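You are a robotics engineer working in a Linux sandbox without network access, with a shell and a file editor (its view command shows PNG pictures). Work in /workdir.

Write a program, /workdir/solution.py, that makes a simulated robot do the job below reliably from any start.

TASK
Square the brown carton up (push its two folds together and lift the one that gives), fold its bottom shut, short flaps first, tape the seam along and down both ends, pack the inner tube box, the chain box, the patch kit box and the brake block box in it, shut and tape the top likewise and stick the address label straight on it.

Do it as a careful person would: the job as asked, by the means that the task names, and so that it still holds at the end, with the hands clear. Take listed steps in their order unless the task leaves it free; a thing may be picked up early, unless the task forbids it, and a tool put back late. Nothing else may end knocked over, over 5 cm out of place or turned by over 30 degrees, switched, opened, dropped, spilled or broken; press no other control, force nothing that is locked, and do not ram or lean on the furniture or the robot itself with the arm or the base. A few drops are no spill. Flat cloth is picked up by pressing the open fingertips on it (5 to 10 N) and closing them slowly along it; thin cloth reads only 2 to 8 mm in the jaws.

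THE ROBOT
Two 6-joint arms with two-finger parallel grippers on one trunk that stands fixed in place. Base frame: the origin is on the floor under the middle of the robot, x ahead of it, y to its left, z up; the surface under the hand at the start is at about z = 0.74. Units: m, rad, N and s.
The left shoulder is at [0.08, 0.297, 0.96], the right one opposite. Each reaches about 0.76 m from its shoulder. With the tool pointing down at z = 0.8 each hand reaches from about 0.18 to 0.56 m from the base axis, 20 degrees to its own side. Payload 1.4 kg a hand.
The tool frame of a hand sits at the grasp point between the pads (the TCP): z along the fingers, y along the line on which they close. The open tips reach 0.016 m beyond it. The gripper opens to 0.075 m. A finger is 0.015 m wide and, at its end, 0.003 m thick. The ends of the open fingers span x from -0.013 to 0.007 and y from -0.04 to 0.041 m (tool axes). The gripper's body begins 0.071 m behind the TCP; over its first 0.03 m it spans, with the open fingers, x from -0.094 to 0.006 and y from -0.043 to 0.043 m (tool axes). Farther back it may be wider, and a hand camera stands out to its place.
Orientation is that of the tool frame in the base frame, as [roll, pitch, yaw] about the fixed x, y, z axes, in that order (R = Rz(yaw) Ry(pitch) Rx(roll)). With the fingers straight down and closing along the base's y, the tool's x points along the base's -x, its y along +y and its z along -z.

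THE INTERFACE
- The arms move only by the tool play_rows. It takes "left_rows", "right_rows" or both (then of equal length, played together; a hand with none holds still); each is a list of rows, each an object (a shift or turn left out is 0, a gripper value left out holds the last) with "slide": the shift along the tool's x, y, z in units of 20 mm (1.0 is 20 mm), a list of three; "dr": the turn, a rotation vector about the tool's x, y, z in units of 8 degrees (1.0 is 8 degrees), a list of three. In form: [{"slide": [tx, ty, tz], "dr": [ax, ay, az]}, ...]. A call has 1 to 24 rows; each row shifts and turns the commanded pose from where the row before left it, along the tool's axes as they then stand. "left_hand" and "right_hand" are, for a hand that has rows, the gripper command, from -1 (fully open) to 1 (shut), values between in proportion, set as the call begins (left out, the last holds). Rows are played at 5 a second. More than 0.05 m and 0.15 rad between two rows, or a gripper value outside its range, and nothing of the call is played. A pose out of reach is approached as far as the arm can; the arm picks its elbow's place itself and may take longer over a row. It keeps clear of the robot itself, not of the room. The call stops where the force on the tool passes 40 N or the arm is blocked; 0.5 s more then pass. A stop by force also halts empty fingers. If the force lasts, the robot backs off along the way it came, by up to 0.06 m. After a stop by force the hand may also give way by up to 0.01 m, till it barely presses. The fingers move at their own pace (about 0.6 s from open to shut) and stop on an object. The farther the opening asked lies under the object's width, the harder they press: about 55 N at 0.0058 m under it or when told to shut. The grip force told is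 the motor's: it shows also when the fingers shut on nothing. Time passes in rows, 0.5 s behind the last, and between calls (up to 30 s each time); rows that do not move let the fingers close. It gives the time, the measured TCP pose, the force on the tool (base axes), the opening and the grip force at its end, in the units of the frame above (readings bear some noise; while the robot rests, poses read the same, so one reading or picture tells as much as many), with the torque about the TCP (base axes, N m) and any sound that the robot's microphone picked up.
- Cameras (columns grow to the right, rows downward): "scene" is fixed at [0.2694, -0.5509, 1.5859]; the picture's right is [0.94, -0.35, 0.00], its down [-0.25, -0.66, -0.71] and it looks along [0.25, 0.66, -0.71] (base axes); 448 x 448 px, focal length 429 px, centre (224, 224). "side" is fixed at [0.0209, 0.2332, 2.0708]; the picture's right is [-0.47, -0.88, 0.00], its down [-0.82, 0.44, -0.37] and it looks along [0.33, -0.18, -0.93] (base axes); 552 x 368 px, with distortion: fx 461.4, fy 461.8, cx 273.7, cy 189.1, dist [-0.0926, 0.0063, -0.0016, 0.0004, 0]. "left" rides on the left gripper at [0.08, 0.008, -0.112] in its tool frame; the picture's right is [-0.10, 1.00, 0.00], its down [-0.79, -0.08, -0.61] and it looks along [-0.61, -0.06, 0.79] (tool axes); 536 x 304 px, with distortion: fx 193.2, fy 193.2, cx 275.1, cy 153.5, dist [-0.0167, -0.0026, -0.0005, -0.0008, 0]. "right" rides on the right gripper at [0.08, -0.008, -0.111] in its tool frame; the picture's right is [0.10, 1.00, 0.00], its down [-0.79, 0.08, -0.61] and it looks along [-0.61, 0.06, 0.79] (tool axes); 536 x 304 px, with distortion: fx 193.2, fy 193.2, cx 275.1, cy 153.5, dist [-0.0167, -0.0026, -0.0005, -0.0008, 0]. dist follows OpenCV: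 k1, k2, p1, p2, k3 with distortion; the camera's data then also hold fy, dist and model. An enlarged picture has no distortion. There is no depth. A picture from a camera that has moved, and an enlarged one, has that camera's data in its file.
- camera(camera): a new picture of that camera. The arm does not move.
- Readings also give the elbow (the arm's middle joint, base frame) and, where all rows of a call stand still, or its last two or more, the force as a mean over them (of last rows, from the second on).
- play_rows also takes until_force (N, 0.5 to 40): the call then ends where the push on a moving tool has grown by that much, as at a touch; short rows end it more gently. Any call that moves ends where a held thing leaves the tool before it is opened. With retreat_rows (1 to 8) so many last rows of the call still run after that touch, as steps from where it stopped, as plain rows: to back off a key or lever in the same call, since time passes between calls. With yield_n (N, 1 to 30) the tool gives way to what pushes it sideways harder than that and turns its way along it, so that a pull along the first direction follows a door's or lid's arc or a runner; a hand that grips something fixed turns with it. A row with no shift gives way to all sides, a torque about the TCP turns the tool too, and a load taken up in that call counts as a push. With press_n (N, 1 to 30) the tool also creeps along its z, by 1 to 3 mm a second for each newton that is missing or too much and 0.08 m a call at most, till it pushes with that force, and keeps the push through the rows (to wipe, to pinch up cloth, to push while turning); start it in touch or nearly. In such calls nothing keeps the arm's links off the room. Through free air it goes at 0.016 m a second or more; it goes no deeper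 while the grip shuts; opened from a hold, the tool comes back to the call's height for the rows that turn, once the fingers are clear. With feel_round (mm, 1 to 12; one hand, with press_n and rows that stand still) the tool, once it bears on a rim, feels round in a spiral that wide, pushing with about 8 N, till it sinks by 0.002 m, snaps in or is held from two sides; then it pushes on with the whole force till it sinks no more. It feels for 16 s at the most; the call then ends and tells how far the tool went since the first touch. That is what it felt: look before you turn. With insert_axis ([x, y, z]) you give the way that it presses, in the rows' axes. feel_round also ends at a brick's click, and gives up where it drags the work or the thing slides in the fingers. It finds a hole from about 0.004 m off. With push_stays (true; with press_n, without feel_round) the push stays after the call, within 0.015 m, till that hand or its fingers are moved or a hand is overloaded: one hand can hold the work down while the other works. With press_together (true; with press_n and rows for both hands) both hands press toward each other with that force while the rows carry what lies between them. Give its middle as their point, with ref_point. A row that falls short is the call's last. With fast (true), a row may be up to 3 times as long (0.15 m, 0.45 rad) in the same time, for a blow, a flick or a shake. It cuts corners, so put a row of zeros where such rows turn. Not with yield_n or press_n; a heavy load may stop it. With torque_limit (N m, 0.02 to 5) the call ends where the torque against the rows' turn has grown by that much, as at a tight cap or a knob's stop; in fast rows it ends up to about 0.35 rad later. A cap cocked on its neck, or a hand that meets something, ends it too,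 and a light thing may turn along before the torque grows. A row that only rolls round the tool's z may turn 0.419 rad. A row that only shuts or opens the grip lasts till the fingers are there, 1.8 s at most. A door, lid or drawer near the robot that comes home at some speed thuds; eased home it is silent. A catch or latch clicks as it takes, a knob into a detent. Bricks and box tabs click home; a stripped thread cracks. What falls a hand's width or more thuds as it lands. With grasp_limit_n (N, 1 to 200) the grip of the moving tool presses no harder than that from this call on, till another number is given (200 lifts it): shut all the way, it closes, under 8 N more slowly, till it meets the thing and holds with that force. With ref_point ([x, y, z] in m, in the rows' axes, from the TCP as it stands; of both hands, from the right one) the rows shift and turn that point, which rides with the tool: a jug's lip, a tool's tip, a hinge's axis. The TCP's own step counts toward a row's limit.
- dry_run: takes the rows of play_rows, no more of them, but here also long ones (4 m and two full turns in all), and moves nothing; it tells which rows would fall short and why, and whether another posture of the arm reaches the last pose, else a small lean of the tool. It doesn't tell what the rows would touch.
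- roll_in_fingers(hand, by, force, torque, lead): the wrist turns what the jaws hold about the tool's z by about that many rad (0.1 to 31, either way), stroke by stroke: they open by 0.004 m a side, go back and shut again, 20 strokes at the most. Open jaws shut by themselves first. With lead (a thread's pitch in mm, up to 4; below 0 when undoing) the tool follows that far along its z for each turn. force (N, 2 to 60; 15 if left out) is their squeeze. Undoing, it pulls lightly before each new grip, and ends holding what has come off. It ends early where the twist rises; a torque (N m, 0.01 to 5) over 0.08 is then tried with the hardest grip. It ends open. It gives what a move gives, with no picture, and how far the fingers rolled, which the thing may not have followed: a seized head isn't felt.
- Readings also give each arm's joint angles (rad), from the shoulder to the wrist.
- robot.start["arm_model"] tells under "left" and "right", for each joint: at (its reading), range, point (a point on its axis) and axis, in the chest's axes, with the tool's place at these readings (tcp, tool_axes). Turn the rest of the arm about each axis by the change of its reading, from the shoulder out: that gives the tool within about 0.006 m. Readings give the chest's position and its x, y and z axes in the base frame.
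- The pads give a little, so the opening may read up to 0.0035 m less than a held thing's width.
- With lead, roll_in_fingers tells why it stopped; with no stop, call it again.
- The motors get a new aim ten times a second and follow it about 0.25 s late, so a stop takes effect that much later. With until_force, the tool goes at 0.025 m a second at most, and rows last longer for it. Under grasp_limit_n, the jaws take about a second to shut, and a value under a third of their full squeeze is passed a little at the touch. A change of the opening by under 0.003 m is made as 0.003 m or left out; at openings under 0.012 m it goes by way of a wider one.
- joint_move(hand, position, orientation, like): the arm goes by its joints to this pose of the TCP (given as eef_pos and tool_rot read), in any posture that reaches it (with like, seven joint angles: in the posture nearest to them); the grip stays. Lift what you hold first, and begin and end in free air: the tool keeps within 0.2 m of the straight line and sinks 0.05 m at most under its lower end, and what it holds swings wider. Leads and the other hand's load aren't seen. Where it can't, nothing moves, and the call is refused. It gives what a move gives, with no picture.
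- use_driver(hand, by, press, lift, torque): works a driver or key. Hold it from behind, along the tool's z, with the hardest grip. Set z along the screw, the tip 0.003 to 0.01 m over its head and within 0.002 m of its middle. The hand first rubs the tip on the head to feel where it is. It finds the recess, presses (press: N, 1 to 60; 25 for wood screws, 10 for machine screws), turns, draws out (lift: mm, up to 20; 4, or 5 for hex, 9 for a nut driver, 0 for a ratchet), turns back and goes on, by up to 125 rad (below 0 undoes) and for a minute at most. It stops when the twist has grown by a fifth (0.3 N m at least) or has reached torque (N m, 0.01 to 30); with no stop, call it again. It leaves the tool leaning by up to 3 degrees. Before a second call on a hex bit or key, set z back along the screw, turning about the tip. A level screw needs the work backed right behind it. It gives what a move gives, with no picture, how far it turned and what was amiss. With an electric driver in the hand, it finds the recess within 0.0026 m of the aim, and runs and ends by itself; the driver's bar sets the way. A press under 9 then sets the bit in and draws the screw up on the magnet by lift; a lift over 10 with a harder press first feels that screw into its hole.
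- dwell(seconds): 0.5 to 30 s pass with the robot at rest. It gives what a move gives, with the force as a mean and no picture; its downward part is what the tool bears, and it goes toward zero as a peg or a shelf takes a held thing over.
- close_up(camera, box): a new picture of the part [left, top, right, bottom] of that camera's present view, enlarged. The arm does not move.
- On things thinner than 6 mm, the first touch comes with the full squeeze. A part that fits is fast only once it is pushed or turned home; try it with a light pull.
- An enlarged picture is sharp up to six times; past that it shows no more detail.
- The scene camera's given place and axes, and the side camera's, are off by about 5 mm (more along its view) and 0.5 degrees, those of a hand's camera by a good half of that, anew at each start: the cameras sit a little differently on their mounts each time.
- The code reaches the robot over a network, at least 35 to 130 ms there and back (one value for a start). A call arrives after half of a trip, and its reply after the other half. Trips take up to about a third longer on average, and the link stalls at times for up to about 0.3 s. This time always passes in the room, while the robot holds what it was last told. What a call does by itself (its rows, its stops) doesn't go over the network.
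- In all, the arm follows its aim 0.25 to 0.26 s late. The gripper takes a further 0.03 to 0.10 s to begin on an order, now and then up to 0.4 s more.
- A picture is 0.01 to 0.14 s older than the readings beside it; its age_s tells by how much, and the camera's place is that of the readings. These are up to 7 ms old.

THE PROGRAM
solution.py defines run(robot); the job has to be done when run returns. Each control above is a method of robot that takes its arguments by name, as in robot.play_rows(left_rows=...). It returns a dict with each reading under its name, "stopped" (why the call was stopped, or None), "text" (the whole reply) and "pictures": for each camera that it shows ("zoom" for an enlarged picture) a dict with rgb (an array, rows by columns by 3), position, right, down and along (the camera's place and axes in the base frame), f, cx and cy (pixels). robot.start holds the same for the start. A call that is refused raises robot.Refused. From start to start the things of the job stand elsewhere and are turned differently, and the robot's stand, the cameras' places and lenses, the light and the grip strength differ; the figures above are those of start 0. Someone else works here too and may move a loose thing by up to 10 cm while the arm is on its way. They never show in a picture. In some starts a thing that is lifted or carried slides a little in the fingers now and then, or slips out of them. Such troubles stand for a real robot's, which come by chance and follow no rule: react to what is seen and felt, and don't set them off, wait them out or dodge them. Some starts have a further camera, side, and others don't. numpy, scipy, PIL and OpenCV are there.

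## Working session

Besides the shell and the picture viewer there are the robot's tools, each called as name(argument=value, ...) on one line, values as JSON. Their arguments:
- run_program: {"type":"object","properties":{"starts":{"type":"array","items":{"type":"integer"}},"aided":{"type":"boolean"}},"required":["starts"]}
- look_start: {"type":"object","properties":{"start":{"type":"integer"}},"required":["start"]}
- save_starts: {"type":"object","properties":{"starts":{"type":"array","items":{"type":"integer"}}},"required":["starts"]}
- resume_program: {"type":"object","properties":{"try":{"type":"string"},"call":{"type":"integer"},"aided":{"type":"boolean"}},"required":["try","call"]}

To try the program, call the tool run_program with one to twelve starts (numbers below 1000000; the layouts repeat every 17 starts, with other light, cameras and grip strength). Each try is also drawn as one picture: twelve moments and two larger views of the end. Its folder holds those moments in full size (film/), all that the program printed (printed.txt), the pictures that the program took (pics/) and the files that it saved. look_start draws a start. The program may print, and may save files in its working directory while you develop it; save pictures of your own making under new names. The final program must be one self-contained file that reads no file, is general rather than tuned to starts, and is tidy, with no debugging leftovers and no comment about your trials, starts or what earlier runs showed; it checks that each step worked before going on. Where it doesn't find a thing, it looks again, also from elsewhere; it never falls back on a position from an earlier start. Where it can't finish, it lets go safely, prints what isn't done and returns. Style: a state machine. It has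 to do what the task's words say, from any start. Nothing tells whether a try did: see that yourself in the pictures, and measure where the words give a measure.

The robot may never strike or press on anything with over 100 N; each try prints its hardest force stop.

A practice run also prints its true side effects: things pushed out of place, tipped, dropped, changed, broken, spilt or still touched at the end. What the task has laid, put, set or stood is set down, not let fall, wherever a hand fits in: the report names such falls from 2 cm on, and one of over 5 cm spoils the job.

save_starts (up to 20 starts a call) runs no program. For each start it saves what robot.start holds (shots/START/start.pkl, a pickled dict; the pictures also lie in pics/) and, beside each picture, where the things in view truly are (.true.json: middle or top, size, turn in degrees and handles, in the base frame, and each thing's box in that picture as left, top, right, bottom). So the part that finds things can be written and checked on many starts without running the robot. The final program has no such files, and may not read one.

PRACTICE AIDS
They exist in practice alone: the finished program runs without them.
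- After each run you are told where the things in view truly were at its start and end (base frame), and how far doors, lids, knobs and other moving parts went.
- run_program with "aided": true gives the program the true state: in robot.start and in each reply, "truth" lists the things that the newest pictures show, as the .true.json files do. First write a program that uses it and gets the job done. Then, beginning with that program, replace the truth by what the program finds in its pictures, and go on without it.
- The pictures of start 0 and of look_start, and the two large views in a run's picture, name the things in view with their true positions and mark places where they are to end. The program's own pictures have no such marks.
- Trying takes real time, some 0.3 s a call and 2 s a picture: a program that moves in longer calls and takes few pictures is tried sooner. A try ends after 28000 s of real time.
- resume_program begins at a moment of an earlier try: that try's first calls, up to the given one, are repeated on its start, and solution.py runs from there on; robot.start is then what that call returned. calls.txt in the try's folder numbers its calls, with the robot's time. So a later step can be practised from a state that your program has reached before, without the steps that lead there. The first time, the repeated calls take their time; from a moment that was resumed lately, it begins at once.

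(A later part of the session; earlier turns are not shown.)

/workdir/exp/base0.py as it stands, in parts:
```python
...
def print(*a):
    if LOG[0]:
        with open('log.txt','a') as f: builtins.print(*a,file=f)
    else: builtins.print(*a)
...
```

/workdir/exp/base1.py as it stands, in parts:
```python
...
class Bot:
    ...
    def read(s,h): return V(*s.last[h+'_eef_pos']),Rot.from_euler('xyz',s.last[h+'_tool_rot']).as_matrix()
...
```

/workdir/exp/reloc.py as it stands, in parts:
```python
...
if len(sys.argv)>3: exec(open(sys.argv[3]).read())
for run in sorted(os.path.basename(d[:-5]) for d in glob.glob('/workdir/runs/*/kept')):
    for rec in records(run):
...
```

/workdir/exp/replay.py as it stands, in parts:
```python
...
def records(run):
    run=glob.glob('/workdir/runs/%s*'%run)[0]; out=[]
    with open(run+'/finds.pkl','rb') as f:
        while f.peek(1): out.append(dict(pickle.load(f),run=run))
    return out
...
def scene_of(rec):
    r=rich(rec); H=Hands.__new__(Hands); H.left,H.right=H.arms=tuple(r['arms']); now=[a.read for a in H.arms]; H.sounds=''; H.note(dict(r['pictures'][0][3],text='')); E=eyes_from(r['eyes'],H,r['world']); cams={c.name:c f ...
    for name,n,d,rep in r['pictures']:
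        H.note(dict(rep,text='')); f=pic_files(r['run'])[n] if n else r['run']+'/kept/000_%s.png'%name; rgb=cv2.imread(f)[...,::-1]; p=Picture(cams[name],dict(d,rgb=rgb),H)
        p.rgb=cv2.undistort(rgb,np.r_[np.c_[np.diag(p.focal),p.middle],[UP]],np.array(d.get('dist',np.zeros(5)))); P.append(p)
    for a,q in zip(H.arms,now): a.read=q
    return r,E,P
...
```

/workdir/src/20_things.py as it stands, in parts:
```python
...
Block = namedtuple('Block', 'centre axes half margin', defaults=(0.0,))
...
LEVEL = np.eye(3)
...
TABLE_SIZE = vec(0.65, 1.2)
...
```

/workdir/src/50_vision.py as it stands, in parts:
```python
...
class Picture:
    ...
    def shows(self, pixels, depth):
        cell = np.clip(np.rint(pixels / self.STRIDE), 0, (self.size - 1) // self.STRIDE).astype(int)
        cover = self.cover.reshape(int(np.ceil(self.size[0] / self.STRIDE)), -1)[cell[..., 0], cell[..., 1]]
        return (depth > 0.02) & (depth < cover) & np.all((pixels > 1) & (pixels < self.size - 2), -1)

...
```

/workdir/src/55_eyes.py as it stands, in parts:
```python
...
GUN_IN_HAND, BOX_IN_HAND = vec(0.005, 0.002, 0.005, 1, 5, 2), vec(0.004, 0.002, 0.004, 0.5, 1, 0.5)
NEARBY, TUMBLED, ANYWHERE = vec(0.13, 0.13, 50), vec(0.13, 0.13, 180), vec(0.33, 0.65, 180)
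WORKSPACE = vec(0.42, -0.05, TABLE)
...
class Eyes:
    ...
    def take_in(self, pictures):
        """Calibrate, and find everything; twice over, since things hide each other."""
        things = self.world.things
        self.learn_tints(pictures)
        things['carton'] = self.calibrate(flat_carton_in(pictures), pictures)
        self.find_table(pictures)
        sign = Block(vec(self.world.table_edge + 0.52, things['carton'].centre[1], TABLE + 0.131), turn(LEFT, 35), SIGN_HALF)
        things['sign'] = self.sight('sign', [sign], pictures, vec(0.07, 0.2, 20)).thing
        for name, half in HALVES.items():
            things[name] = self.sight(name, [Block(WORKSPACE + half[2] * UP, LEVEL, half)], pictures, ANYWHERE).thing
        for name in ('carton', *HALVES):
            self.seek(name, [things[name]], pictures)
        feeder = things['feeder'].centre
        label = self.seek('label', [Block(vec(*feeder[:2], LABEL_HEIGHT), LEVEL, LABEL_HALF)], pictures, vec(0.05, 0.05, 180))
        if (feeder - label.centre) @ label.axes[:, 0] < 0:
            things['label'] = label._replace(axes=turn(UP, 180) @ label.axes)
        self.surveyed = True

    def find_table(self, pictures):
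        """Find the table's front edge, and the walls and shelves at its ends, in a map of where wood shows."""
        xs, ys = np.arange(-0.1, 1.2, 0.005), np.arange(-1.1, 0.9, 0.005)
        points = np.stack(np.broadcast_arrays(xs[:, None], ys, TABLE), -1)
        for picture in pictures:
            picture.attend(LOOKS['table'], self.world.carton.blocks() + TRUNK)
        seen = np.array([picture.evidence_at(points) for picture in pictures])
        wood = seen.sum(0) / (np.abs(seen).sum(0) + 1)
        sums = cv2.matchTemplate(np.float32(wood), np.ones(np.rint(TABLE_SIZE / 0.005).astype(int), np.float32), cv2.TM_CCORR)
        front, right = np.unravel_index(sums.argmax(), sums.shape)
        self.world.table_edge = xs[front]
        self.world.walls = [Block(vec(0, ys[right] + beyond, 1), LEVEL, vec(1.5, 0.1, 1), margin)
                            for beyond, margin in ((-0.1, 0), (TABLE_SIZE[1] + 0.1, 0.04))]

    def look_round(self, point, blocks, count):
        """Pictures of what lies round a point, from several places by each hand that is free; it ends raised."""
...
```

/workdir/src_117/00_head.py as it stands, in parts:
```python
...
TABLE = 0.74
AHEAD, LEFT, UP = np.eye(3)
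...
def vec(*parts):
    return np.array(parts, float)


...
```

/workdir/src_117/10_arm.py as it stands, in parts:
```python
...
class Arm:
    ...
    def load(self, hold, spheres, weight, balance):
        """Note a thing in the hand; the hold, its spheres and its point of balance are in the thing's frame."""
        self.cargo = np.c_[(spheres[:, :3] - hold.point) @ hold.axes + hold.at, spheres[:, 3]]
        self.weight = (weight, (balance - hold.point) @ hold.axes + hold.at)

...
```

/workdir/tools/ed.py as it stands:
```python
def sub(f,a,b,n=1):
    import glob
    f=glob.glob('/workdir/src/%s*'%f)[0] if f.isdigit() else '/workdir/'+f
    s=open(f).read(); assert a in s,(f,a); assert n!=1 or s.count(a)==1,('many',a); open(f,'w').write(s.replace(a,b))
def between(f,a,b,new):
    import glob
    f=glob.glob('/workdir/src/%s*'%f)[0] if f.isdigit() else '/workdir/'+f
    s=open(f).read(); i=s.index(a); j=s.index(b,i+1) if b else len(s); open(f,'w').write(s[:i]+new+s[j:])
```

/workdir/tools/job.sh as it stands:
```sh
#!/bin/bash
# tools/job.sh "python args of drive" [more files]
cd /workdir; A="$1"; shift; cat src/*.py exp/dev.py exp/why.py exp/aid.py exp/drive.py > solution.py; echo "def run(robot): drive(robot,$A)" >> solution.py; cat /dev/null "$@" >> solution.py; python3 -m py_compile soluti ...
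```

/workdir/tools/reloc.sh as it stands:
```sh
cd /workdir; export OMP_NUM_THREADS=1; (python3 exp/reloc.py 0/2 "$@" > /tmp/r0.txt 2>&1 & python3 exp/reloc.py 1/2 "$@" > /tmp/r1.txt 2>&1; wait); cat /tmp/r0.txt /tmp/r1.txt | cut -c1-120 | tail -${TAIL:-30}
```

```bash
cd /workdir; export OMP_NUM_THREADS=1; sed -i "s#glob.glob('/workdir/runs/\*/kept')):#glob.glob('/workdir/runs/*/kept') if os.path.exists(d[:-4]+'finds.pkl')):#" exp/reloc.py; SMALL=1 tools/reloc.sh 1; head -c 600 exp/replay.py; mv src src_now; cp -r src_117 src; tools/job.sh "None,troubles=0"; echo OLD; SMALL=1 tools/reloc.sh 1; rm -r src; mv src_now src; tools/job.sh "None,troubles=10"
```

```text
107 104 645 put_down chain sl 64mm -30 0.09/0.33 true 1.09/0.15 +24 -6 +0 yaw+88.8
107 104 737 pack chain sr 30mm -18 1.73/0.03 true 1.81/0.07 +2 +32 +0 yaw+0.1
110 108 660 take_stock patch lslrsrs 98mm 7 0.28/0.02 true 1.23/0.05 +30 +2 +0 yaw+85.5
111 112 429 take_box inner sl 61mm 17 0.99/0.13 true 1.95/0.04 -3 +43 +0 yaw+2.1
111 113 288 take_stock patch lslrsrs 74mm 7 2.00/0.21 true 2.05/0.13 -15 +4 +0 yaw+15.6
116 118 532 pack chain sr 38mm -16 1.62/0.07 true 1.71/0.07 -9 -22 +0 yaw-0.2
116 127 403 take_stock inner lslrsrs 33mm 34 0.79/0.24 true 1.91/0.02 +0 -9 +0 yaw-33.7
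117 120 604 pack chain sr 47mm -35 0.89/0.10 true 1.92/0.14 +16 +11 +0 yaw+2.9
117 122 605 pack inner sl 40mm 4 1.52/0.50 true 1.53/0.08 -5 -42 +0 yaw+0.5
330 bad 9.0 bad&trusted 8.0 t 0.4
107 106 548 pack chain sr 56mm 12 1.51/0.07 true 1.77/0.13 +3 +35 +0 yaw+1.0
107 107 477 put_down chain sl 75mm -28 0.52/0.32 true 1.58/0.09 -6 +52 +0 yaw+1.2
107 107 519 pack chain sr 75mm 0 1.49/0.11 true 1.45/0.09 +1 +35 +0 yaw+0.1
110 109 506 pack chain sr 64mm -3 1.90/0.10 true 1.75/0.11 -3 +29 +0 yaw+1.2
111 113 864 pack brake sr 46mm 34 0.92/0.08 true 2.32/0.11 -14 -48 +0 yaw-4.2
116 116 646 pack chain sr 57mm 22 1.23/0.28 true 1.98/0.21 -16 +22 +0 yaw+0.7
117 121 437 pack inner sl 40mm 32 0.41/0.33 true 1.42/0.24 +8 -8 +0 yaw-9.4
117 147 188 take_stock chain lslrsrs 56mm 31 0.00/0.00 true 0.00/0.00 +4 +61 +0 yaw+30.2
117 147 631 pack chain sr 56mm 34 0.44/0.13 true 1.54/0.19 +1 +29 +0 yaw+10.3
325 bad 9.0 bad&trusted 6.0 t 0.4
import sys,time,pickle,glob,json,os
exec(''.join(open(f).read() for f in sorted(glob.glob('/workdir/src/*.py'))+['/workdir/exp/dev.py']))
def draw(p,blocks,reach=None,creased=True,rgb=None,k=1):
    im=np.uint8(np.dstack([np.clip(p.image*60+128,0,255)]*3)) if rgb is None else rgb[...,::-1].copy(); im=cv2.resize(im,None,fx=k,fy=k)
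    pts=edges_of(blocks)[0]; u,d=p.project(pts); ok=p.shows(u,d)&(d<p.depths(u,blocks)+.002)
    cv=cv2.resize(np.uint8(p.arms.reshape(int(np.ceil(p.size[0]/4)),-1).T<2),im.shape[1::-1],interpolation=0); im[...,0]=np.where(cv,150,im[...,0])
    for a in u[ok]: cv2.cirOLD
107 104 645 put_down chain sl 64mm -30 0.09/0.33 true 0.09/0.15 +24 -6 +0 yaw+88.8
107 104 737 pack chain sr 30mm -18 0.73/0.03 true 0.81/0.07 +2 +32 +0 yaw+0.1
110 108 660 take_stock patch lslrsrs 98mm 7 0.28/0.02 true 0.23/0.05 +30 +2 +0 yaw+85.5
111 112 429 take_box inner sl 61mm 17 0.99/0.13 true 0.95/0.04 -3 +43 +0 yaw+2.1
111 113 288 take_stock patch lslrsrs 74mm 7 1.00/0.21 true 1.05/0.13 -15 +4 +0 yaw+15.6
116 118 532 pack chain sr 38mm -16 0.62/0.07 true 0.71/0.07 -9 -22 +0 yaw-0.2
116 127 403 take_stock inner lslrsrs 33mm 34 0.79/0.24 true 0.91/0.02 +0 -9 +0 yaw-33.7
117 120 604 pack chain sr 47mm -35 0.89/0.10 true 0.92/0.10 +16 +11 +0 yaw+2.9
330 bad 8.0 bad&trusted 7.0 t 0.3
107 106 548 pack chain sr 56mm 12 0.51/0.07 true 0.77/0.13 +3 +35 +0 yaw+1.0
107 107 477 put_down chain sl 75mm -28 0.52/0.32 true 0.58/0.09 -6 +52 +0 yaw+1.2
107 107 519 pack chain sr 75mm 0 0.49/0.11 true 0.45/0.09 +1 +35 +0 yaw+0.1
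110 109 506 pack chain sr 64mm -3 0.90/0.10 true 0.75/0.11 -3 +29 +0 yaw+1.2
111 113 864 pack brake sr 46mm 34 0.92/0.08 true 1.32/0.11 -14 -48 +0 yaw-4.2
116 116 646 pack chain sr 57mm 22 1.23/0.28 true 0.98/0.21 -16 +22 +0 yaw+0.7
117 121 437 pack inner sl 40mm 32 0.41/0.33 true 0.42/0.24 +8 -8 +0 yaw-9.4
117 147 188 take_stock chain lslrsrs 56mm 31 0.00/0.00 true 0.00/0.00 +4 +61 +0 yaw+30.2
117 147 631 pack chain sr 56mm 34 0.44/0.13 true 0.51/0.14 +1 +29 +0 yaw+10.3
325 bad 9.0 bad&trusted 6.0 t 0.3
```

```bash
cd /workdir; export OMP_NUM_THREADS=1; cat exp/sv.py | head -20; (timeout 550 python3 exp/sv.py 0/2 > /tmp/s0.txt 2>&1 & timeout 550 python3 exp/sv.py 1/2 > /tmp/s1.txt 2>&1; wait); cat /tmp/s0.txt /tmp/s1.txt | cut -c1-140 | tail -50
```

```text
"re-run the recorded surveys from scratch: sv.py part/parts [glob]"
exec(open('/workdir/exp/replay.py').read())
part,parts=map(int,sys.argv[1].split('/')); pat=sys.argv[2] if len(sys.argv)>2 else '*'
for d in sorted(glob.glob('/workdir/runs/%s/survey.pkl'%pat)+glob.glob('/workdir/runs/%s/kept'%pat))[part::parts]:
    run=d.split('/')[-2]
    if d.endswith('pkl'): E,P,T=load_survey(d)
    else:
        R=[r for r in records(run) if r.get('who')=='take_in'] if os.path.exists(d[:-4]+'finds.pkl') else []
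        if not R: continue
        r,E,P=scene_of(R[0]); T=r['truth']; E.world.things.clear(); E.world.walls=[]
        for a in E.hands.arms: a.offset,a.shift=np.zeros(6),ZERO
        for c in E.cameras.values(): c.error=np.zeros(6)
        for p in P: p.place()
    again=[]
    def seek(name,guesses,pictures,reach=NEARBY):
        s=E.sight(name,guesses,pictures,reach); E.world.things[name]=s.thing
        if not s.trusted(): again.append('%s %.2f/%.2f'%(name[:5],*s[1:]))
        return s.thing
    E.seek=seek; t0=time.process_time(); E.take_in(P); W=E.world; COMMON[:]=0; c=true_thing(T,'carton',W.carton)
    if c: COMMON[:2]=(W.carton.centre-c.centre)[:2]
087_start0 7s [-0.  2.] carto 0 feede 4 gun 4 inner 3 chain 4 patch 4 brake 5 label 2 
087_start10 6s [7. 4.] carto 1 feede 11 inner 5 chain 11 patch 8 brake 13 label 8 
087_start16 6s [-2.  2.] carto 0 gun 1 inner 2 chain 2 patch 3 brake 6 label 5 
087_start3 7s [-5.  5.] carto 1 feede 11 inner 3 chain 2 patch 2 brake 10 label 2 
087_start7 6s [-6.  2.] carto 1 feede 28 inner 1 chain 1 patch 2 brake 5 label 2 
088_start13 26s [-1. -1.] carto 1 feede 8 inner 4 chain 6 patch 7 brake 6 label 4 
107_start104 39s [-5.  2.] carto 0 gun 2 inner 9 chain 5 patch 3 brake 5 label 3 
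107_start107 38s [0. 0.] carto 0 inner 6 chain 10 patch 7 brake 10 label 9 
110_start109 38s [0. 0.] carto 0 inner 7 chain 14 patch 6 brake 8 label 7 
111_start111 39s [-7. -3.] carto 0 inner 4 chain 5 patch 1 brake 3 label 3 
111_start113 39s [0. 0.] carto 0 inner 6 chain 10 patch 9 brake 10 label 9 
111_start115 40s [0. 0.] carto 0 inner 5 chain 5 patch 6 brake 9 label 6 
116_start116 41s [-7.  2.] carto 0 inner 3 chain 5 patch 2 brake 5 label 4 
116_start118 35s [0. 0.] carto 0 inner 7 chain 8 patch 9 brake 18 label 12 
116_start130 38s [-7.  2.] carto 0 inner 3 chain 7 patch 2 brake 5 label 4 
117_start120 39s [-3.  2.] carto 1 inner 4 chain 9 patch 7 brake 9 label 773 AGAIN feede 3.66/5.09 label 0.00/0.41
117_start122 35s [-1.  6.] carto 1 inner 10 chain 9 patch 6 brake 5 label 8 
117_start147 36s [0. 0.] carto 0 inner 4 chain 8 patch 7 brake 4 label 7 
087_start1 6s [3. 5.] carto 1 feede 6 inner 3 chain 8 patch 5 brake 4 label 5 
087_start13 6s [ 1. -8.] carto 0 feede 4 inner 2 chain 4 patch 3 brake 4 label 5 
087_start2 7s [4. 0.] carto 2 feede 12 gun 8 inner 8 chain 7 patch 6 brake 5 label 9 
087_start5 6s [1. 3.] carto 2 feede 11 inner 6 chain 11 patch 5 brake 6 label 9 
087_start9 6s [-3. -3.] carto 1 feede 80 gun 4 inner 5 chain 7 patch 4 brake 4 label 4 
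089_start13 41s [-1. -1.] carto 1 feede 6 gun 2 inner 3 chain 5 patch 6 brake 6 label 4 
107_start106 40s [-0.  1.] carto 0 inner 4 chain 7 patch 9 brake 8 label 9 
110_start108 39s [-7. -2.] carto 0 inner 5 chain 6 patch 2 brake 5 label 3 
110_start110 38s [-2.  2.] carto 1 inner 3 chain 5 patch 6 brake 3 label 6 
111_start112 40s [-0.  1.] carto 2 inner 7 chain 9 patch 6 brake 6 label 8 
111_start114 40s [0. 0.] carto 0 inner 6 chain 12 patch 10 brake 8 label 10 
116_start117 39s [-7.  3.] carto 0 inner 4 chain 2 patch 2 brake 10 label 4 
116_start127 39s [0. 0.] carto 0 inner 5 chain 4 patch 6 brake 7 label 7 
117_start119 37s [0. 0.] carto 0 inner 5 chain 9 patch 6 brake 5 label 7 
117_start121 40s [-4.  1.] carto 0 gun 2 inner 9 chain 4 patch 4 brake 4 label 4 
117_start133 39s [0. 0.] carto 0 inner 5 chain 5 patch 8 brake 6 label 8 
```

```bash
cd /workdir; export OMP_NUM_THREADS=1; head -30 runs/117_start120/log.txt | cut -c1-170; tail -8 exp/sv.py; cat exp/aid.py
```

```text
=== #0 survey t=0 cpu=0 
common [-3.002  2.308  0.   ] edge 0.215 wall 0.540 [ 0.8  0.2 -0.  -0.4 -1.  -1. ] [0.8 0.2 0.1 1.8 1.8 1.6]
#48 take_in chain box [0.348 0.414 0.755] -45 | off 548 slrl 4.45/0.63 2s -5 +8 +0 yaw-0.1 <<<<9
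#48 take_in brake block box [0.459 0.352 0.755] -96 | off 572 slrl 3.47/0.41 2s -4 +6 +0 yaw+0.9 <<<<9
#48 take_in chain box [0.348 0.414 0.755] -45 | off 0 slrl 6.86/0.76 2s -5 +8 +0 yaw-0.1 <<<<9
#48 take_in brake block box [0.459 0.352 0.755] -96 | off 0 slrl 5.79/0.69 2s -4 +6 +0 yaw+0.9 <<<<9
=== #48 lay_gun_ready t=105 cpu=40 
#55 take_gun gun [ 0.455 -0.429  0.769] 22 | off 9 sr 2.11/0.05 0s +7 -2 +0 yaw+0.3 <<<<8
#63 held gun slid [ 4.  0. -1.] [ 0.1 -0.6  0.2] +8 -5 +2 yaw+0.1 tilt-0.2 | +11 -3 +0 yaw+0.3 tilt+0.4 |
   felt 16.7
#79 put_down gun [ 0.365 -0.483  0.769] 26 | off 4 sr 2.02/0.01 0s +9 -3 +0 yaw+0.5 <<<<10
=== #79 open_up t=166 cpu=42 
#89 squeeze_folds carton 0.347 -0.110 0.746 u89 z0.00 th2  | off 1 slr 6.85/0.03 0s +0 -1 +1 yaw+0.8 th+1  
   felt 21.1
#116 squeeze_folds carton 0.351 -0.094 0.764 u87 z-0.00 th14  | off 21 slr 5.86/0.06 1s +1 -3 +10 yaw+1.3 th-4  <<<<13
#122 squeeze_folds carton 0.350 -0.086 0.784 u87 z-0.00 th30  | off 8 slr 6.49/0.03 0s -0 -1 -0 yaw+0.6 th-0  
=== #122 square_up t=221 cpu=46 
#130 square_up carton 0.350 -0.086 0.783 u87 z-0.00 th30  | off 0 slr 6.48/0.04 0s -0 -1 -0 yaw+0.6 th-0  
#140 square_up carton 0.351 -0.083 0.822 u87 z-0.00 th79  | off 7 slr 7.11/0.04 0s -1 -1 -1 yaw+0.7 th-1  
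=== #140 stand_up t=256 cpu=52 
#150 carry carton 0.351 -0.082 0.822 u87 z-0.00 th79  | off 2 slr 9.95/0.12 0s -1 -1 -1 yaw+0.1 th-1 B0-3 B1-3 
#157 carry carton 0.371 -0.091 0.871 u89 z-1.00 th86  | off 5 slr 8.63/0.13 0s +0 -1 -1 yaw+0.6 th-1 B1+3 B3-5 
=== #157 fold_short_flaps t=307 cpu=74 
#164 fold_short_flaps carton 0.371 -0.091 0.871 u89 z-1.00 th86 T3=2 | off 6 slr 6.21/0.14 1s -3 +2 -1 yaw-0.4 th-0  
#170 confirm carton 0.375 -0.090 0.871 u86 z-1.00 th91 B0=62 B2=102 | off 8 slr 4.97/0.14 1s +1 -1 -1 yaw+1.0 th+0 T0-3 T1+3 B1+4 T3+3 
#178 confirm carton 0.375 -0.090 0.871 u86 z-1.00 th91 T0=-3 B0=102 B2=103 | off 4 slr 7.51/0.09 0s +2 -3 -1 yaw-0.2 th+1 B1+5 B2-3 T3+5 B3+3 
=== #178 fold_long_flaps t=347 cpu=79 
#184 pinch carton 0.375 -0.090 0.871 u86 z-1.00 th91 T0=-2 B0=102 B2=103 | off 6 slr 7.15/0.08 0s +2 +2 -1 yaw+1.0 th-0 B0+4 B2-3 T3+5 
#192 fold_long_flaps carton 0.374 -0.090 0.871 u86 z-1.00 th91 B0=88 B1=64 B2=88 T3=7 | off 7 slr 4.52/0.08 0s -3 -0 -1 yaw+0.7 th+1 B1-3 B3+8 <<<<8
#198 pinch carton 0.374 -0.090 0.871 u86 z-1.00 th91 B0=88 B1=64 B2=88 T3=5 | off 1 slr 3.28/0.08 1s -3 -0 -1 yaw+0.6 th+1  
    again=[]
    def seek(name,guesses,pictures,reach=NEARBY):
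        s=E.sight(name,guesses,pictures,reach); E.world.things[name]=s.thing
        if not s.trusted(): again.append('%s %.2f/%.2f'%(name[:5],*s[1:]))
        return s.thing
    E.seek=seek; t0=time.process_time(); E.take_in(P); W=E.world; COMMON[:]=0; c=true_thing(T,'carton',W.carton)
    if c: COMMON[:2]=(W.carton.centre-c.centre)[:2]
    print(run,'%.0fs'%(time.process_time()-t0),(COMMON[:2]*1e3).round(),*['%s %.0f'%(n[:5],errors(n,t,true_thing(T,n,t))[1]) for n,t in W.things.items() if n!='sign' and true_thing(T,n,t)],'AGAIN' if again else '',*again,flush=True)
# ---- dev: mock eyes, and logging of the real ones against the truth
import json,os,sys
HYBRID=False; RECS=[]
TRUE_NAME={'gun':'red tape gun','label':'address label','feeder':'label feeder','sign':'carton leaflet'}
def mock_eyes():
    def survey(s):
        H,W=s.hands,s.world; n=int(os.environ.get('LAY',14)); L=json.load(open('/workdir/exp/layouts.json'))[str(n%17)]; rg=s.rg=np.random.default_rng(n); T=W.things
        for a in H.arms:
            a.offset=rg.normal(0,1,6)*vec(.8,.5,.6,3,1.6,3)*DEG; q=a.joints(vec(.4,.2*a.side,.85),DOWN); a.shift=ZERO; a.shift=a.chain(q).position-a.chain(q+a.offset).position; H.restart(a)
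        x,y,u=L['carton']; c=Carton(ZERO,turn(UP,u+90)@np.array([[0,0,1.],[1,0,0],[0,1,0]]),2).resting(); s.surveyed=T['carton']=c.changed(c.centre+vec(x,y,TABLE)-flat_frame(c).centre)
        T['gun']=Block(vec(*L['gun'][:2],.769),turn(UP,L['gun'][2]),GUN_HALF)
        for n,b in zip(SLOTS,L['boxes']): T[n]=Block(vec(*b[:2],TABLE+SLOTS[n].half[2]),turn(UP,b[2]),SLOTS[n].half)
        T['label']=Block(vec(*L['label'][:2],.815),turn(UP,L['label'][2]+90),LABEL_HALF); T['feeder']=moved(Block(vec(0.026, 0, -0.039),LEVEL,FEEDER_HALF),ORIGIN,T['label'])
        W.table_edge=L['edge']; a,b,m=L['sign']; A=turn(UP,-np.arcsin((a-b)/.42)/DEG)@turn(LEFT,35)
        T['sign']=Block(vec((a+b)/2,m,TABLE)+.16*A[:,2],A,SIGN_HALF); W.walls=[Block(vec(.4,y+.61,1),LEVEL,vec(1,.1,1),.03),Block(vec(.4,y-.79,1),LEVEL,vec(1,.1,1))]
        for a in H.arms: H.travel(a,a.raised(),W.everything())
    def find(s,name,*e):
        s.world.things[name]=t=e[0] if e else s.world.things[name]; who=sys._getframe(1).f_code.co_name
        if who=='approach' and s.rg.random()<float(os.environ.get('PUSH',0)) and name not in('label','gun') and sys._getframe(2).f_code.co_name not in('pinch','tape'):
            for _ in range(50):
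                u=nudged(t,np.r_[heading(s.rg.uniform(0,360))*s.rg.uniform(.04,.1),0,0,s.rg.uniform(-30,30)])
                if s.world.has_room_for(u) if name=='carton' else u.centre[0]>s.world.table_edge+.05 and clearance(corners_of(u),0,s.world.all_but(name))>.01:
                    s.world.things[name]=t=u; log('   pushed',name,u.centre,round(bearing(u.axes[:,0])),sys._getframe(2).f_code.co_name); break
        return t
    Eyes.survey=survey; Eyes.find=find; Eyes.find_held=lambda s,arm,name,hold,thing:hold; Eyes.shoot=Eyes.close_up=lambda *a:None; Eyes.glance=lambda *a:[]
    Eyes.sight=lambda s,name,g,*a:Sighting(g[0],1*(name!='label'),0); Eyes.tape_shows=lambda *a:np.ones(len(TAPE_SPOTS),bool); Hands.listen=lambda s:'rip'
    def width(H,a):
        f=sys._getframe(1)
        while f and f.f_code.co_name not in('take_gun','pinch','take_box','let_go','hold_seam'): f=f.f_back
        n=f and f.f_code.co_name
        return {'take_gun':.022,'pinch':.0026,'hold_seam':.0026*(a.opening==0 and a.aim.point[2]<1.08)}.get(n) or (2*f.f_locals['half'][1] if n=='take_box' else .04 if len(a.cargo) else a.opening)
    Hands.width=width
def true_thing(T,name,old):
    t=_true_thing(T,name,old); return t and nudged(t,np.r_[COMMON,0,0,0]) if name!='carton' else t and t.changed(t.centre+COMMON)
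COMMON=np.zeros(3)
def _true_thing(T,name,old):
    if name=='carton': return true_carton(T,old) if any('brown carton' in k for k in T) else None
    t=T.get(TRUE_NAME.get(name,name))
    return t and old._replace(centre=vec(*t['centre']),axes=turn(UP,t['yaw']+90*(name=='label')))
def errors(name,a,b):
    "text and size of the error of a against the true b"
    per={'gun':360,'feeder':90}.get(name,180); d=(a.centre-b.centre)*1e3; u=wrap(bearing(a.axes[:,0])-bearing(b.axes[:,0]),per); txt='%+.0f %+.0f %+.0f yaw%+.1f'%(*d,u); size=norm(d)+abs(u)*1.5
    if name=='carton':
        f=[(k,a.flaps[k]-b.flaps[k]) for k in a.flaps]; txt+=' th%+.0f '%(a.corner-b.corner)+' '.join('%s%d%+.0f'%('TB'[k[1]<0],k[0],e) for k,e in f if abs(e)>2.5)
        size=max(size,2*abs(a.corner-b.corner),*[abs(e)*(.3 if b.flaps[k]>80 and k[0] in SHORT_SIDES else 1) for k,e in f])
    return txt,size
def gstr(g): return ''.join('.' if v==0 else '-' if v<TAPE_GAIN else str(min(9,int(v*10))) for v in g)
def watch_eyes():
    pinit,sight,held=Picture.__init__,Eyes.sight,Eyes.find_held
    def _pinit(s,camera,data,hands):
        pinit(s,camera,data,hands); s.raw=(camera.name,hands.robot.n,{k:v for k,v in data.items() if k!='rgb'},{k:v for k,v in hands.reply.items() if k.endswith(('eef_pos','tool_rot','gripper_width'))})
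    def record(s,kind,name,pictures,**more):
        RECS.append(plain(dict(kind=kind,name=name,n=s.hands.robot.n,pictures=[p.raw for p in pictures],world=s.world,truth=dict(s.hands.robot.now),eyes=eyes_state(s),arms=[copy(a) for a in s.hands.arms],**more)))
        with open('finds.pkl','ab') as f: pickle.dump(RECS.pop(),f)
    def _sight(s,name,guesses,pictures,*a):
        t=time.process_time(); r=sight(s,name,guesses,pictures,*a); who=[f.name for f in traceback.extract_stack()[:-1] if f.name not in('find','approach','seek')][-1]
        if name=='sign' and s.hands.robot.now: COMMON[:2]=(s.world.carton.centre-true_carton(s.hands.robot.now,s.world.carton).centre)[:2]; log('common',COMMON*1e3,'edge %.3f wall %.3f'%(s.world.table_edge,s.world.walls[1].centre[1]-.1),*[(a.offset/DEG).round(1) for a in s.hands.arms])
        record(s,'sight',name,pictures,guesses=list(guesses),args=a,who=who); true=true_thing(s.hands.robot.now,name,guesses[0]); txt,size=errors(name,r.thing,true) if true else ('',0)
        if who!='take_in' or name!='sign' and(size>8 or not r.trusted()): log('#%d %s %s'%(s.hands.robot.n,who,name),cstr(true or r.thing) if name=='carton' else '%s %.0f'%(r.thing.centre,bearing(r.thing.axes[:,0])),'| off %.0f'%(1e3*apart(guesses[0],r.thing)),'%s %.2f/%.2f %.0fs'%(''.join(p.camera.name[0] for p in pictures[:4]),*r[1:],time.process_time()-t),txt,'<<<<%.0f'%size if size>8 else '')
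        if HYBRID and true and (size>20 or not r.trusted()) and name not in('sign','label','feeder'): return Sighting(true,1,0)
        return r
    def _held(s,arm,name,hold,thing):
        shoot,cu=s.shoot,s.close_up; P=[]; s.shoot=lambda *a:P.append(shoot(*a)) or P[-1]; s.close_up=lambda *a:P.append(cu(*a)) or P[-1]
        try: new=held(s,arm,name,hold,thing)
        finally: del s.shoot,s.close_up
        record(s,'held',name,P,arm=arm.name,hold=hold,thing=thing); t=s.hands.robot.now.get(TRUE_NAME.get(name,name)); a,b=(pose_held(arm,h,thing) for h in(hold,new))
        log('#%d held %s slid %s %s'%(s.hands.robot.n,name,((new.point-hold.point)@hold.axes*1e3).round(),(rotation_vector(hold.axes.T@new.axes)/DEG).round(1)),*(['%s tilt%+.1f |'%(errors(name,p,true_thing(s.hands.robot.now,name,p))[0],np.arccos(min(1,p.axes[2,2]))/DEG-t['tilt']) for p in(a,b)] if t else []))
        return hold if HYBRID and t and norm(a.centre-t['centre'])<norm(b.centre-t['centre'])-.002 else new
    gains=Eyes.tape_gains
    def _gains(s,p):
        g=gains(s,p); log('   gains #%d'%s.hands.robot.n,p.camera.name,gstr(g)); record(s,'tape','carton',[p]); return g
    Eyes.tape_gains=_gains
    Picture.__init__=_pinit; Eyes.sight=_sight; Eyes.find_held=_held
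def eyes_state(E): return dict(cams={c.name:(c.mount,c.error,c.tint) for c in E.cameras.values()},first=E.first[None].raw,common=COMMON.copy(),surveyed=E.surveyed)
def eyes_from(d,H,W):
    COMMON[:]=d.get('common',vec(-.006,.003,0)); E=Eyes.__new__(Eyes); E.hands,E.world,E.surveyed,E.cameras=H,W,d['surveyed'],{}
    for arm in(None,)+H.arms:
        c=E.cameras[arm]=Camera.__new__(Camera); c.arm=arm; c.name=arm.name if arm else 'scene'; c.mount,c.error,c.tint=d['cams'][c.name]
    data=d['first'][2]; E.first={None:Picture(E.cameras[None],dict(data,rgb=np.zeros((round(2*data['cy']),round(2*data['cx']),3),np.uint8)),H)}
    return E


def true_roller(T,arm,hold,carton):
    "believed and true roller in the believed/true lid frame, mm"
    g=pose_held(arm,hold,ORIGIN); t=T.get('red tape gun'); c=_true_thing(T,'carton',carton); lid=carton.lid(); b=(g.centre+g.axes@ROLLER-lid.centre)@lid.axes
    if not t or not c: return b*1e3,b*np.nan
    h=g.axes@vec(-.0945,-.017,0); e0=vec(*t['centre'])-g.centre; w=np.cross(h,vec(*t['handles'][0])-t['centre'])/(h@h); r=g.axes@ROLLER
    return b*1e3,(g.centre+e0+r+np.cross(w,r)-c.lid().centre)@c.lid().axes*1e3
```

```bash
cd /workdir; export OMP_NUM_THREADS=1; sed 's/^    E.seek=seek;/    sg=E.sight\n    def sight(n,g,*a):\n        s=sg(n,g,*a); print(n,s.thing.centre.round(3),"%.0f %.2f %.2f"%(bearing(s.thing.axes[:,0]),*s[1:])); return s\n    E.sight=sight; E.seek=seek;/' exp/sv.py > /tmp/sv2.py; python3 /tmp/sv2.py 0/1 117_start120; cat > /tmp/t3.py <<'E'
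exec(open('/workdir/exp/replay.py').read())
for r in records('117_start120'):
    if r.get('who')=='take_in': r,E,P=scene_of(r); print(r['name'],r['guesses'][0].centre.round(3))
E
python3 /tmp/t3.py; cat src/50_vision.py
```

```text
sign [ 0.739 -0.096  0.871] -5 2.18 1.06
feeder [ 0.156 -0.156  0.776] 129 5.02 7.76
gun [ 0.451 -0.425  0.769] 24 7.35 0.24
inner tube box [0.374 0.222 0.761] -154 6.83 0.23
chain box [0.348 0.414 0.755] -45 5.43 0.62
patch kit box [0.484 0.158 0.752] -107 5.02 0.23
brake block box [0.459 0.352 0.755] -96 4.54 0.46
carton [ 0.347 -0.11   0.746] 90 89.07 0.40
feeder [ 0.157 -0.158  0.776] 129 3.66 5.09
gun [ 0.451 -0.425  0.769] 24 12.08 0.84
inner tube box [0.374 0.222 0.761] -154 8.19 0.30
chain box [0.348 0.414 0.755] -45 7.82 0.74
patch kit box [0.484 0.158 0.752] -107 7.08 0.37
brake block box [0.459 0.352 0.755] -96 6.84 0.68
label [ 0.124 -0.165  0.815] -101 0.00 0.41
117_start120 37s [-3.  2.] carto 1 inner 4 chain 9 patch 7 brake 9 label 773 AGAIN feede 3.66/5.09 label 0.00/0.41
sign [ 0.735 -0.11   0.871]
feeder [ 0.42  -0.05   0.776]
gun [ 0.42  -0.05   0.769]
inner tube box [ 0.42  -0.05   0.761]
chain box [ 0.42  -0.05   0.755]
patch kit box [ 0.42  -0.05   0.752]
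brake block box [ 0.42  -0.05   0.755]
carton [ 0.347 -0.11   0.746]
feeder [0.625 0.283 0.776]
gun [ 0.451 -0.425  0.769]
inner tube box [0.374 0.222 0.761]
chain box [0.348 0.414 0.755]
patch kit box [0.484 0.158 0.752]
brake block box [0.459 0.352 0.755]
label [0.625 0.283 0.815]
# ---------------------------------------------------------------- pictures

# Colours as (warmth, greenness, lightness); the first two count from the card's, the last from the table's.
PALETTE = {'card': (0, 0, 0.1), 'wood': (-0.23, -0.02, 0), 'plaster': (-0.35, -0.04, 0.25),
           'white': (-0.42, -0.05, 0.7), 'dark': (-0.42, -0.05, -0.6), 'blue': (-1.05, -0.09, -0.1),
           'green': (-0.45, 0.33, 0), 'yellow': (0.5, 0.32, 0), 'red': (0.4, -0.37, 0),
           'tape': (0.42, 0.06, 0), 'orange': (0.72, -0.03, 0.1)}

Look = namedtuple('Look', 'parts evidence creased printed', defaults=(False, False))
Look.__doc__ = "How a thing shows: its blocks at a pose, and how much each colour speaks for it."
Edges = namedtuple('Edges', 'index pixels across share')
Edges.__doc__ = 'Which edge points of a model were found, where, and what share of its outline they make up.'


def evidence(**weights):
    return vec(*[weights.get(name, -1) for name in PALETTE])


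def colours_of(rgb):
    red, green, blue = np.moveaxis(np.log(cv2.GaussianBlur(np.float32(rgb), (0, 0), 0.7) + 8), -1, 0)
    return np.stack([red - blue, green - (red + blue) / 2, (red + green + blue) / 3], -1)


def tint_of(colours):
    """The colour of card to a camera, from where the peaks of card, wood and grey things lie."""
    warmth = max(np.arange(0.3, 0.68, 0.01), key=lambda card: sum(
        np.sum(np.abs(colours[:, 0] - card - PALETTE[name][0]) < 0.03) ** 0.5 for name in ('card', 'wood', 'dark')))
    return np.median(colours[np.abs(colours[:, 0] - warmth) < 0.05], 0) * vec(1, 1, 0)


def depths(origins, rays, blocks):
    """How far along each ray the first of the blocks lies."""
    shape, nearest = rays.shape[:-1], np.full(rays.size // 3, np.inf)
    origins, rays = (np.float32(part).reshape(-1, 3).T for part in (origins, rays))
    for block in blocks:
        centre, axes, half = np.float32(block.centre)[:, None], np.float32(block.axes.T), np.float32(block.half)[:, None]
        slope = 1 / (axes @ rays + 1e-12)
        middle, spread = axes @ (centre - origins) * slope, half * np.abs(slope)
        enter, leave = (middle - spread).max(0), (middle + spread).min(0)
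        nearest = np.where((enter > 0) & (enter < leave), np.minimum(enter, nearest), nearest)
    return nearest.reshape(shape)


@lru_cache(maxsize=None)
def edge_pattern(half):
    """Points on the longer edges of a block, each followed by the direction of its edge."""
    rows, spacing = [], np.clip(max(half) / 8, 0.006, 0.03)
    for axis in np.flatnonzero(np.array(half) > 0.004):
        count = int(np.ceil(2 * half[axis] / spacing))
        points = np.stack(grid((2 * np.arange(count) + 1) / count - 1, (-1, 1), (-1, 1)), -1)
        rows += [[*point, *LEVEL[axis]] for point in np.roll(points, axis, 1) * half]
    return np.array(rows)


def edges_of(blocks):
    patterns = [(block, edge_pattern(tuple(block.half))) for block in blocks]
    return (np.vstack([block.centre + pattern[:, :3] @ block.axes.T for block, pattern in patterns]),
            np.vstack([pattern[:, 3:] @ block.axes.T for block, pattern in patterns]))


def pose_in(data):
    return Block(vec(*data['position']), axes_from(vec(*data['along']), vec(*data['right'])), ZERO)


class Camera:
    """The scene camera, or the one on an arm's hand."""

    def __init__(self, name, data, arm=None):
        self.name, self.arm = name, arm
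        self.mount = arm and moved(pose_in(data), Block(*arm.chain(arm.read)[:2], ZERO), ORIGIN)
        self.error = np.zeros(6)    # shift and turn on its mount
        self.tint = None


class Picture:
    """A picture, where it was taken from, and what of it the arms hide."""

    STRIDE = 4

    def __init__(self, camera, data, hands):
        self.camera, arm = camera, camera.arm
        self.focal, self.middle = vec(data['f'], data.get('fy', data['f'])), vec(data['cx'], data['cy']) - 0.5
        lens = np.r_[np.c_[np.diag(self.focal), self.middle], [UP]]
        self.colours = colours_of(cv2.undistort(data['rgb'], lens, np.array(data.get('dist', np.zeros(5)))))
        self.size = vec(*self.colours.shape[1::-1])
        self.given = pose_in(data)
        self.reading = arm and arm.joints(*moved(ORIGIN, camera.mount, self.given)[:2])
        self.place()
        self.lattice = np.stack(grid(*(np.arange(0, size, self.STRIDE) for size in self.size)), -1)
        self.arms = self.arm_depths(hands)
        self.shares = self.image = self.outline = self.cover = None

    def place(self):
        """Work out the camera's true pose from the present calibration."""
        camera, pose = self.camera, self.given
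        if camera.arm:
            pose = moved(camera.mount, ORIGIN, Block(*camera.arm.aim_of(camera.arm.true_joints(self.reading))[:3]))
        self.pose = moved(Block(camera.error[:3], rotation(camera.error[3:]), ZERO), ORIGIN, pose)

    def project(self, points):
        local = (points - self.pose.centre) @ self.pose.axes
        return self.middle + self.focal * local[..., :2] / np.maximum(local[..., 2:], 1e-3), local[..., 2]

    def rays(self, pixels):
        return ((pixels - self.middle) / self.focal) @ self.pose.axes[:, :2].T + self.pose.axes[:, 2]

    def depths(self, pixels, blocks):
        return depths(self.pose.centre, self.rays(pixels), blocks)

    def arm_depths(self, hands):
        rays, nearest = self.rays(self.lattice), np.full(len(self.lattice), 9.0)
        length = norm(rays)
        for arm in hands.arms:
            centres, radii = arm.spheres(arm.true_joints(arm.read), hands.width(arm))
            for centre, radius in zip(centres - self.pose.centre, radii + 0.005):
                along = rays @ centre / length
                inside = radius ** 2 - centre @ centre + along ** 2
                enter = (along - np.sqrt(np.abs(inside))) / length
                nearest = np.where((inside > 0) & (enter > 0.02), np.minimum(enter, nearest), nearest)
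        return nearest

    def attend(self, look, others):
        """Get ready to look for a thing that these other blocks may hide."""
        if self.shares is None:
            colours = self.colours - np.float32(self.camera.tint)
            colours[..., 2] -= np.median(np.r_[colours[np.abs(colours[..., 0] + 0.17) < 0.13][::7, 2], 4.6])
            colours = np.moveaxis(colours, -1, 0)
            gaps = np.stack([sum((weight * (part - value)) ** 2 for part, value, weight in zip(colours, colour, (1, 1.5, 0.2)))
                             for colour in PALETTE.values()])
            self.shares = (gaps + 1e-4) ** -2
            self.shares /= self.shares.sum(0)
        self.image = np.tensordot(np.float32(look.evidence), self.shares, 1)
        self.outline = self.image + 0.6 * look.printed * self.shares[list(PALETTE).index('white')]
        self.cover = np.minimum(self.arms, self.depths(self.lattice, others))

    def shows(self, pixels, depth):
        cell = np.clip(np.rint(pixels / self.STRIDE), 0, (self.size - 1) // self.STRIDE).astype(int)
        cover = self.cover.reshape(int(np.ceil(self.size[0] / self.STRIDE)), -1)[cell[..., 0], cell[..., 1]]
        return (depth > 0.02) & (depth < cover) & np.all((pixels > 1) & (pixels < self.size - 2), -1)

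    @staticmethod
    def sample(image, pixels):
        return cv2.remap(image, np.float32(pixels), None, cv2.INTER_LINEAR, borderMode=cv2.BORDER_REPLICATE)

    def evidence_at(self, points):
        pixels, depth = self.project(points)
        return self.sample(self.image, pixels) * self.shows(pixels, depth)

    def votes(self):
        return self.image[::self.STRIDE, ::self.STRIDE].T.ravel()

    def explained(self, blocks, centre, moves, count=60):
        """For each shift and turn of the blocks, the share of the pixels of their colour that they cover."""
        pixels = self.lattice[(self.votes() > 0.6) & (self.cover > self.project(centre)[1])]
        if len(pixels) < count:
            return 0
        back = turn(UP, moves[:, 2])
        rays = self.rays(np.random.default_rng(0).choice(pixels, count)) @ back
        origins = centre + (self.pose.centre - centre - moves[:, None] * vec(1, 1, 0)) @ back
        return np.isfinite(depths(origins + 0 * rays, rays, blocks)).mean(1)

    def agreement(self, blocks, point):
        """The areas within the blocks' outline that speak for and against them, as if they lay at this point."""
        votes = self.votes()[self.depths(self.lattice, blocks) < self.cover]
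        depth = max(self.project(point)[1], 0.6 * norm(point - self.pose.centre))
        return vec(votes[votes > 0].sum(), -votes[votes < 0].sum()) * (self.STRIDE * depth / self.focal[0]) ** 2

    def match(self, blocks, reach, creased):
        """Find the blocks' edges in the picture, within a reach (in metres) of where they should be."""
        points, ways = edges_of(blocks)
        pixels, depth = self.project(points)
        index = np.flatnonzero(self.shows(pixels, depth) & (depth < self.depths(pixels, blocks) + 0.002))
        pixels, depth = pixels[index], depth[index]
        along = unit(self.project(points[index] + 1e-3 * ways[index])[0] - pixels + 1e-9)
        across = along[:, ::-1] * vec(1, -1)
        if not len(index):
            return Edges(index, pixels, across, 0)
        before, behind = (np.isfinite(self.depths(pixels + side * across, blocks)) for side in (-1, 1))
        outward, radius = before * 1.0 - behind, np.maximum(reach * self.focal[0] / depth, 3.5)
        places = np.linspace(-1.4, 1.4, 43)
        lines = pixels[:, None] + (radius[:, None] * places)[..., None] * across[:, None]
        offsets = places[:, None] - places[6:-6]
        kernel = -offsets * np.exp(-(offsets / 0.22) ** 2)
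        kernel /= np.abs(kernel).sum(0) / 2

        def steps(image):
            return np.mean([self.sample(image, lines + side * along[:, None]) for side in (-1.5, 0, 1.5)], 0) @ kernel

        light = np.tanh(np.abs(steps(self.colours[..., 2])) / 0.25)
        strength = np.maximum(outward[:, None] * steps(self.outline), 0) * (0.6 + light)
        strength += light * (outward == 0)[:, None] * (creased and reach < 0.013)
        best = np.argmax(strength * (1 - 0.4 * places[6:-6] ** 2), 1)
        near = strength ** 4 * (np.abs(np.arange(31) - best[:, None]) <= 2) + 1e-12
        found = (strength[np.arange(len(best)), best] > 0.3) & (best > 0) & (best < 30)
        pixels = pixels + (radius * (near @ places[6:-6]) / near.sum(1))[:, None] * across
        return Edges(index[found], pixels[found], (across * depth[:, None] / self.focal[0])[found],
                     np.count_nonzero(outward[found]) / (np.count_nonzero(outward) + 5))


def fit(model, spread, pictures, reaches, creased):
    """The parameters at which the edges of a model's blocks lie on those in the pictures.

    The spread tells how far each parameter is likely to be from zero.
    """
    x, moves = np.zeros(np.count_nonzero(spread)), np.diag(spread)[spread > 0]

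    def misses(x):
        points = edges_of(model(x @ moves))[0]
        return np.concatenate([dot(picture.project(points[edges.index])[0] - edges.pixels, edges.across)
                               for picture, edges in zip(pictures, found)])

    for reach in reaches:
        blocks = model(x @ moves)
        found = [picture.match(blocks, reach, creased) for picture in pictures]
        miss, step = misses(x), 0 * x
        slopes = np.array([(misses(x + 0.01 * way) - miss) / 0.01 for way in np.eye(len(x))])
        for scale in reach * vec(1, 0.5, 0.25, 0.25, 0.25):
            weight = 0.25 / (scale ** 2 + (miss + step @ slopes) ** 2)
            step = np.linalg.solve(slopes * weight @ slopes.T + np.eye(len(x)), -slopes * weight @ miss - x)
        x = x + step
    return x @ moves
```

```bash
cd /workdir; export OMP_NUM_THREADS=1; for d in runs/1[01]*_start*; do n=${d##*start}; [ -f $d/log.txt ] && grep -h '^common' $d/log.txt | sed "s/.*edge/$((n%17)) edge/" | cut -c1-26; done | sort -n | uniq | tr '\n' ';'; python3 - <<'E'
import json
L=json.load(open('/workdir/exp/layouts.json'))
for k,v in L.items():
    P=[v['gun'],v['label']]+v['boxes']; print(k,'edge %.2f'%v['edge'],'x %.2f..%.2f'%(min(p[0] for p in P)-v['edge'],max(p[0] for p in P)-v['edge']),'y %.2f..%.2f'%(min(p[1] for p in P),max(p[1] for p in P)),end=' | ')
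E
```

```text
0 edge 0.265 wall 0.530 [ ;1 edge 0.215 wall 0.540 [ ;2 edge 0.165 wall 0.585 [ ;2 edge 0.165 wall 0.590 [ ;3 edge 0.265 wall 0.430 [-;3 edge 0.265 wall 0.440 [ ;4 edge 0.220 wall 0.485 [ ;5 edge 0.215 wall 0.490 [ ;6 edge 0.210 wall 0.475 [-;7 edge 0.315 wall 0.485 [-;8 edge 0.215 wall 0.475 [-;8 edge 0.215 wall 0.485 [ ;9 edge 0.260 wall 0.425 [-;10 edge 0.165 wall 0.475 [;11 edge 0.260 wall 0.430 [;11 edge 0.260 wall 0.435 [;12 edge 0.165 wall 0.545 [;13 edge 0.175 wall 0.475 [;14 edge 0.210 wall 0.485 [;14 edge 0.215 wall 0.485 [;15 edge 0.310 wall 0.430 [;16 edge 0.260 wall 0.525 [;0 edge 0.26 x 0.08..0.37 y -0.38..0.40 | 1 edge 0.23 x 0.13..0.37 y -0.45..0.40 | 2 edge 0.18 x 0.05..0.33 y -0.37..0.46 | 3 edge 0.27 x 0.09..0.36 y -0.51..0.28 | 4 edge 0.21 x 0.08..0.41 y -0.42..0.36 | 5 edge 0.21 x 0.11..0.37 y -0.45..0.28 | 6 edge 0.21 x 0.08..0.39 y -0.49..0.31 | 7 edge 0.31 x 0.07..0.40 y -0.47..0.29 | 8 edge 0.24 x 0.08..0.34 y -0.43..0.31 | 9 edge 0.26 x 0.11..0.37 y -0.55..0.28 | 10 edge 0.14 x 0.10..0.38 y -0.51..0.35 | 11 edge 0.26 x 0.07..0.36 y -0.52..0.27 | 12 edge 0.16 x 0.10..0.39 y -0.45..0.37 | 13 edge 0.10 x 0.15..0.39 y -0.45..0.36 | 14 edge 0.24 x 0.06..0.34 y -0.43..0.27 | 15 edge 0.32 x 0.13..0.36 y -0.49..0.29 | 16 edge 0.26 x 0.12..0.43 y -0.39..0.38 | 
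```

```bash
cd /workdir/tools; python3 - <<'EOF'
from ed import *
sub('55',"vec(0.13, 0.13, 180), vec(0.33, 0.65, 180)","vec(0.13, 0.13, 180), vec(0.3, 0.58, 180)")
sub('55',"        self.find_table(pictures)\n","        middle = self.find_table(pictures)\n")
sub('55',"[Block(WORKSPACE + half[2] * UP, LEVEL, half)]","[Block(middle + half[2] * UP, LEVEL, half)]")
sub('55','''        """Find the table's front edge, and the walls and shelves at its ends, in a map of where wood shows."""''',
 '''        """Find the table's front edge and the walls at its ends, in a map of where wood shows; give its middle."""''')
sub('55',"""(TABLE_SIZE[1] + 0.1, 0.04))]
""","""(TABLE_SIZE[1] + 0.1, 0.04))]
        return vec(*(vec(xs[front], ys[right]) + TABLE_SIZE / 2), TABLE)
""")
EOF
cd ..; export OMP_NUM_THREADS=1; (timeout 570 python3 exp/sv.py 0/2 '11*' > /tmp/s0.txt 2>&1 & timeout 570 python3 exp/sv.py 1/2 '11*' > /tmp/s1.txt 2>&1; wait); cat /tmp/s0.txt /tmp/s1.txt | cut -c1-140 | tail -50
```

```text
110_start108 38s [-7. -2.] carto 0 inner 5 chain 6 patch 2 brake 5 label 3 
110_start110 36s [-2.  2.] carto 1 inner 3 chain 5 patch 6 brake 3 label 6 
111_start112 37s [-0.  1.] carto 2 inner 7 chain 9 patch 6 brake 6 label 8 
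111_start114 36s [0. 0.] carto 0 inner 6 chain 12 patch 10 brake 8 label 10 
116_start117 34s [-7.  3.] carto 0 inner 4 chain 2 patch 2 brake 10 label 4 
116_start127 35s [0. 0.] carto 0 inner 5 chain 4 patch 6 brake 7 label 7 
117_start119 37s [0. 0.] carto 0 inner 5 chain 9 patch 6 brake 4 label 7 
117_start121 38s [-4.  1.] carto 0 gun 2 inner 9 chain 4 patch 4 brake 4 label 4 
117_start133 39s [0. 0.] carto 0 inner 5 chain 6 patch 8 brake 6 label 8 
110_start109 36s [0. 0.] carto 0 inner 7 chain 14 patch 6 brake 8 label 7 
111_start111 37s [-7. -3.] carto 0 inner 4 chain 5 patch 1 brake 3 label 3 
111_start113 36s [0. 0.] carto 0 inner 6 chain 10 patch 9 brake 10 label 9 
111_start115 36s [0. 0.] carto 0 inner 5 chain 5 patch 6 brake 9 label 6 
116_start116 37s [-7.  2.] carto 0 inner 3 chain 5 patch 2 brake 5 label 4 
116_start118 33s [0. 0.] carto 0 inner 7 chain 8 patch 9 brake 18 label 12 
116_start130 37s [-7.  2.] carto 0 inner 3 chain 7 patch 2 brake 4 label 4 
117_start120 38s [-3.  2.] carto 2 inner 4 chain 9 patch 7 brake 9 label 8 
117_start122 36s [-1.  6.] carto 1 inner 10 chain 9 patch 6 brake 5 label 8 
117_start147 35s [0. 0.] carto 0 inner 3 chain 8 patch 7 brake 5 label 7 
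```

```bash
cd /workdir; tools/job.sh "None,troubles=10"; cp -r src src_118; df -h . | tail -1
```

```text
/dev/vda        252G  5.2G   76G   7% /
```

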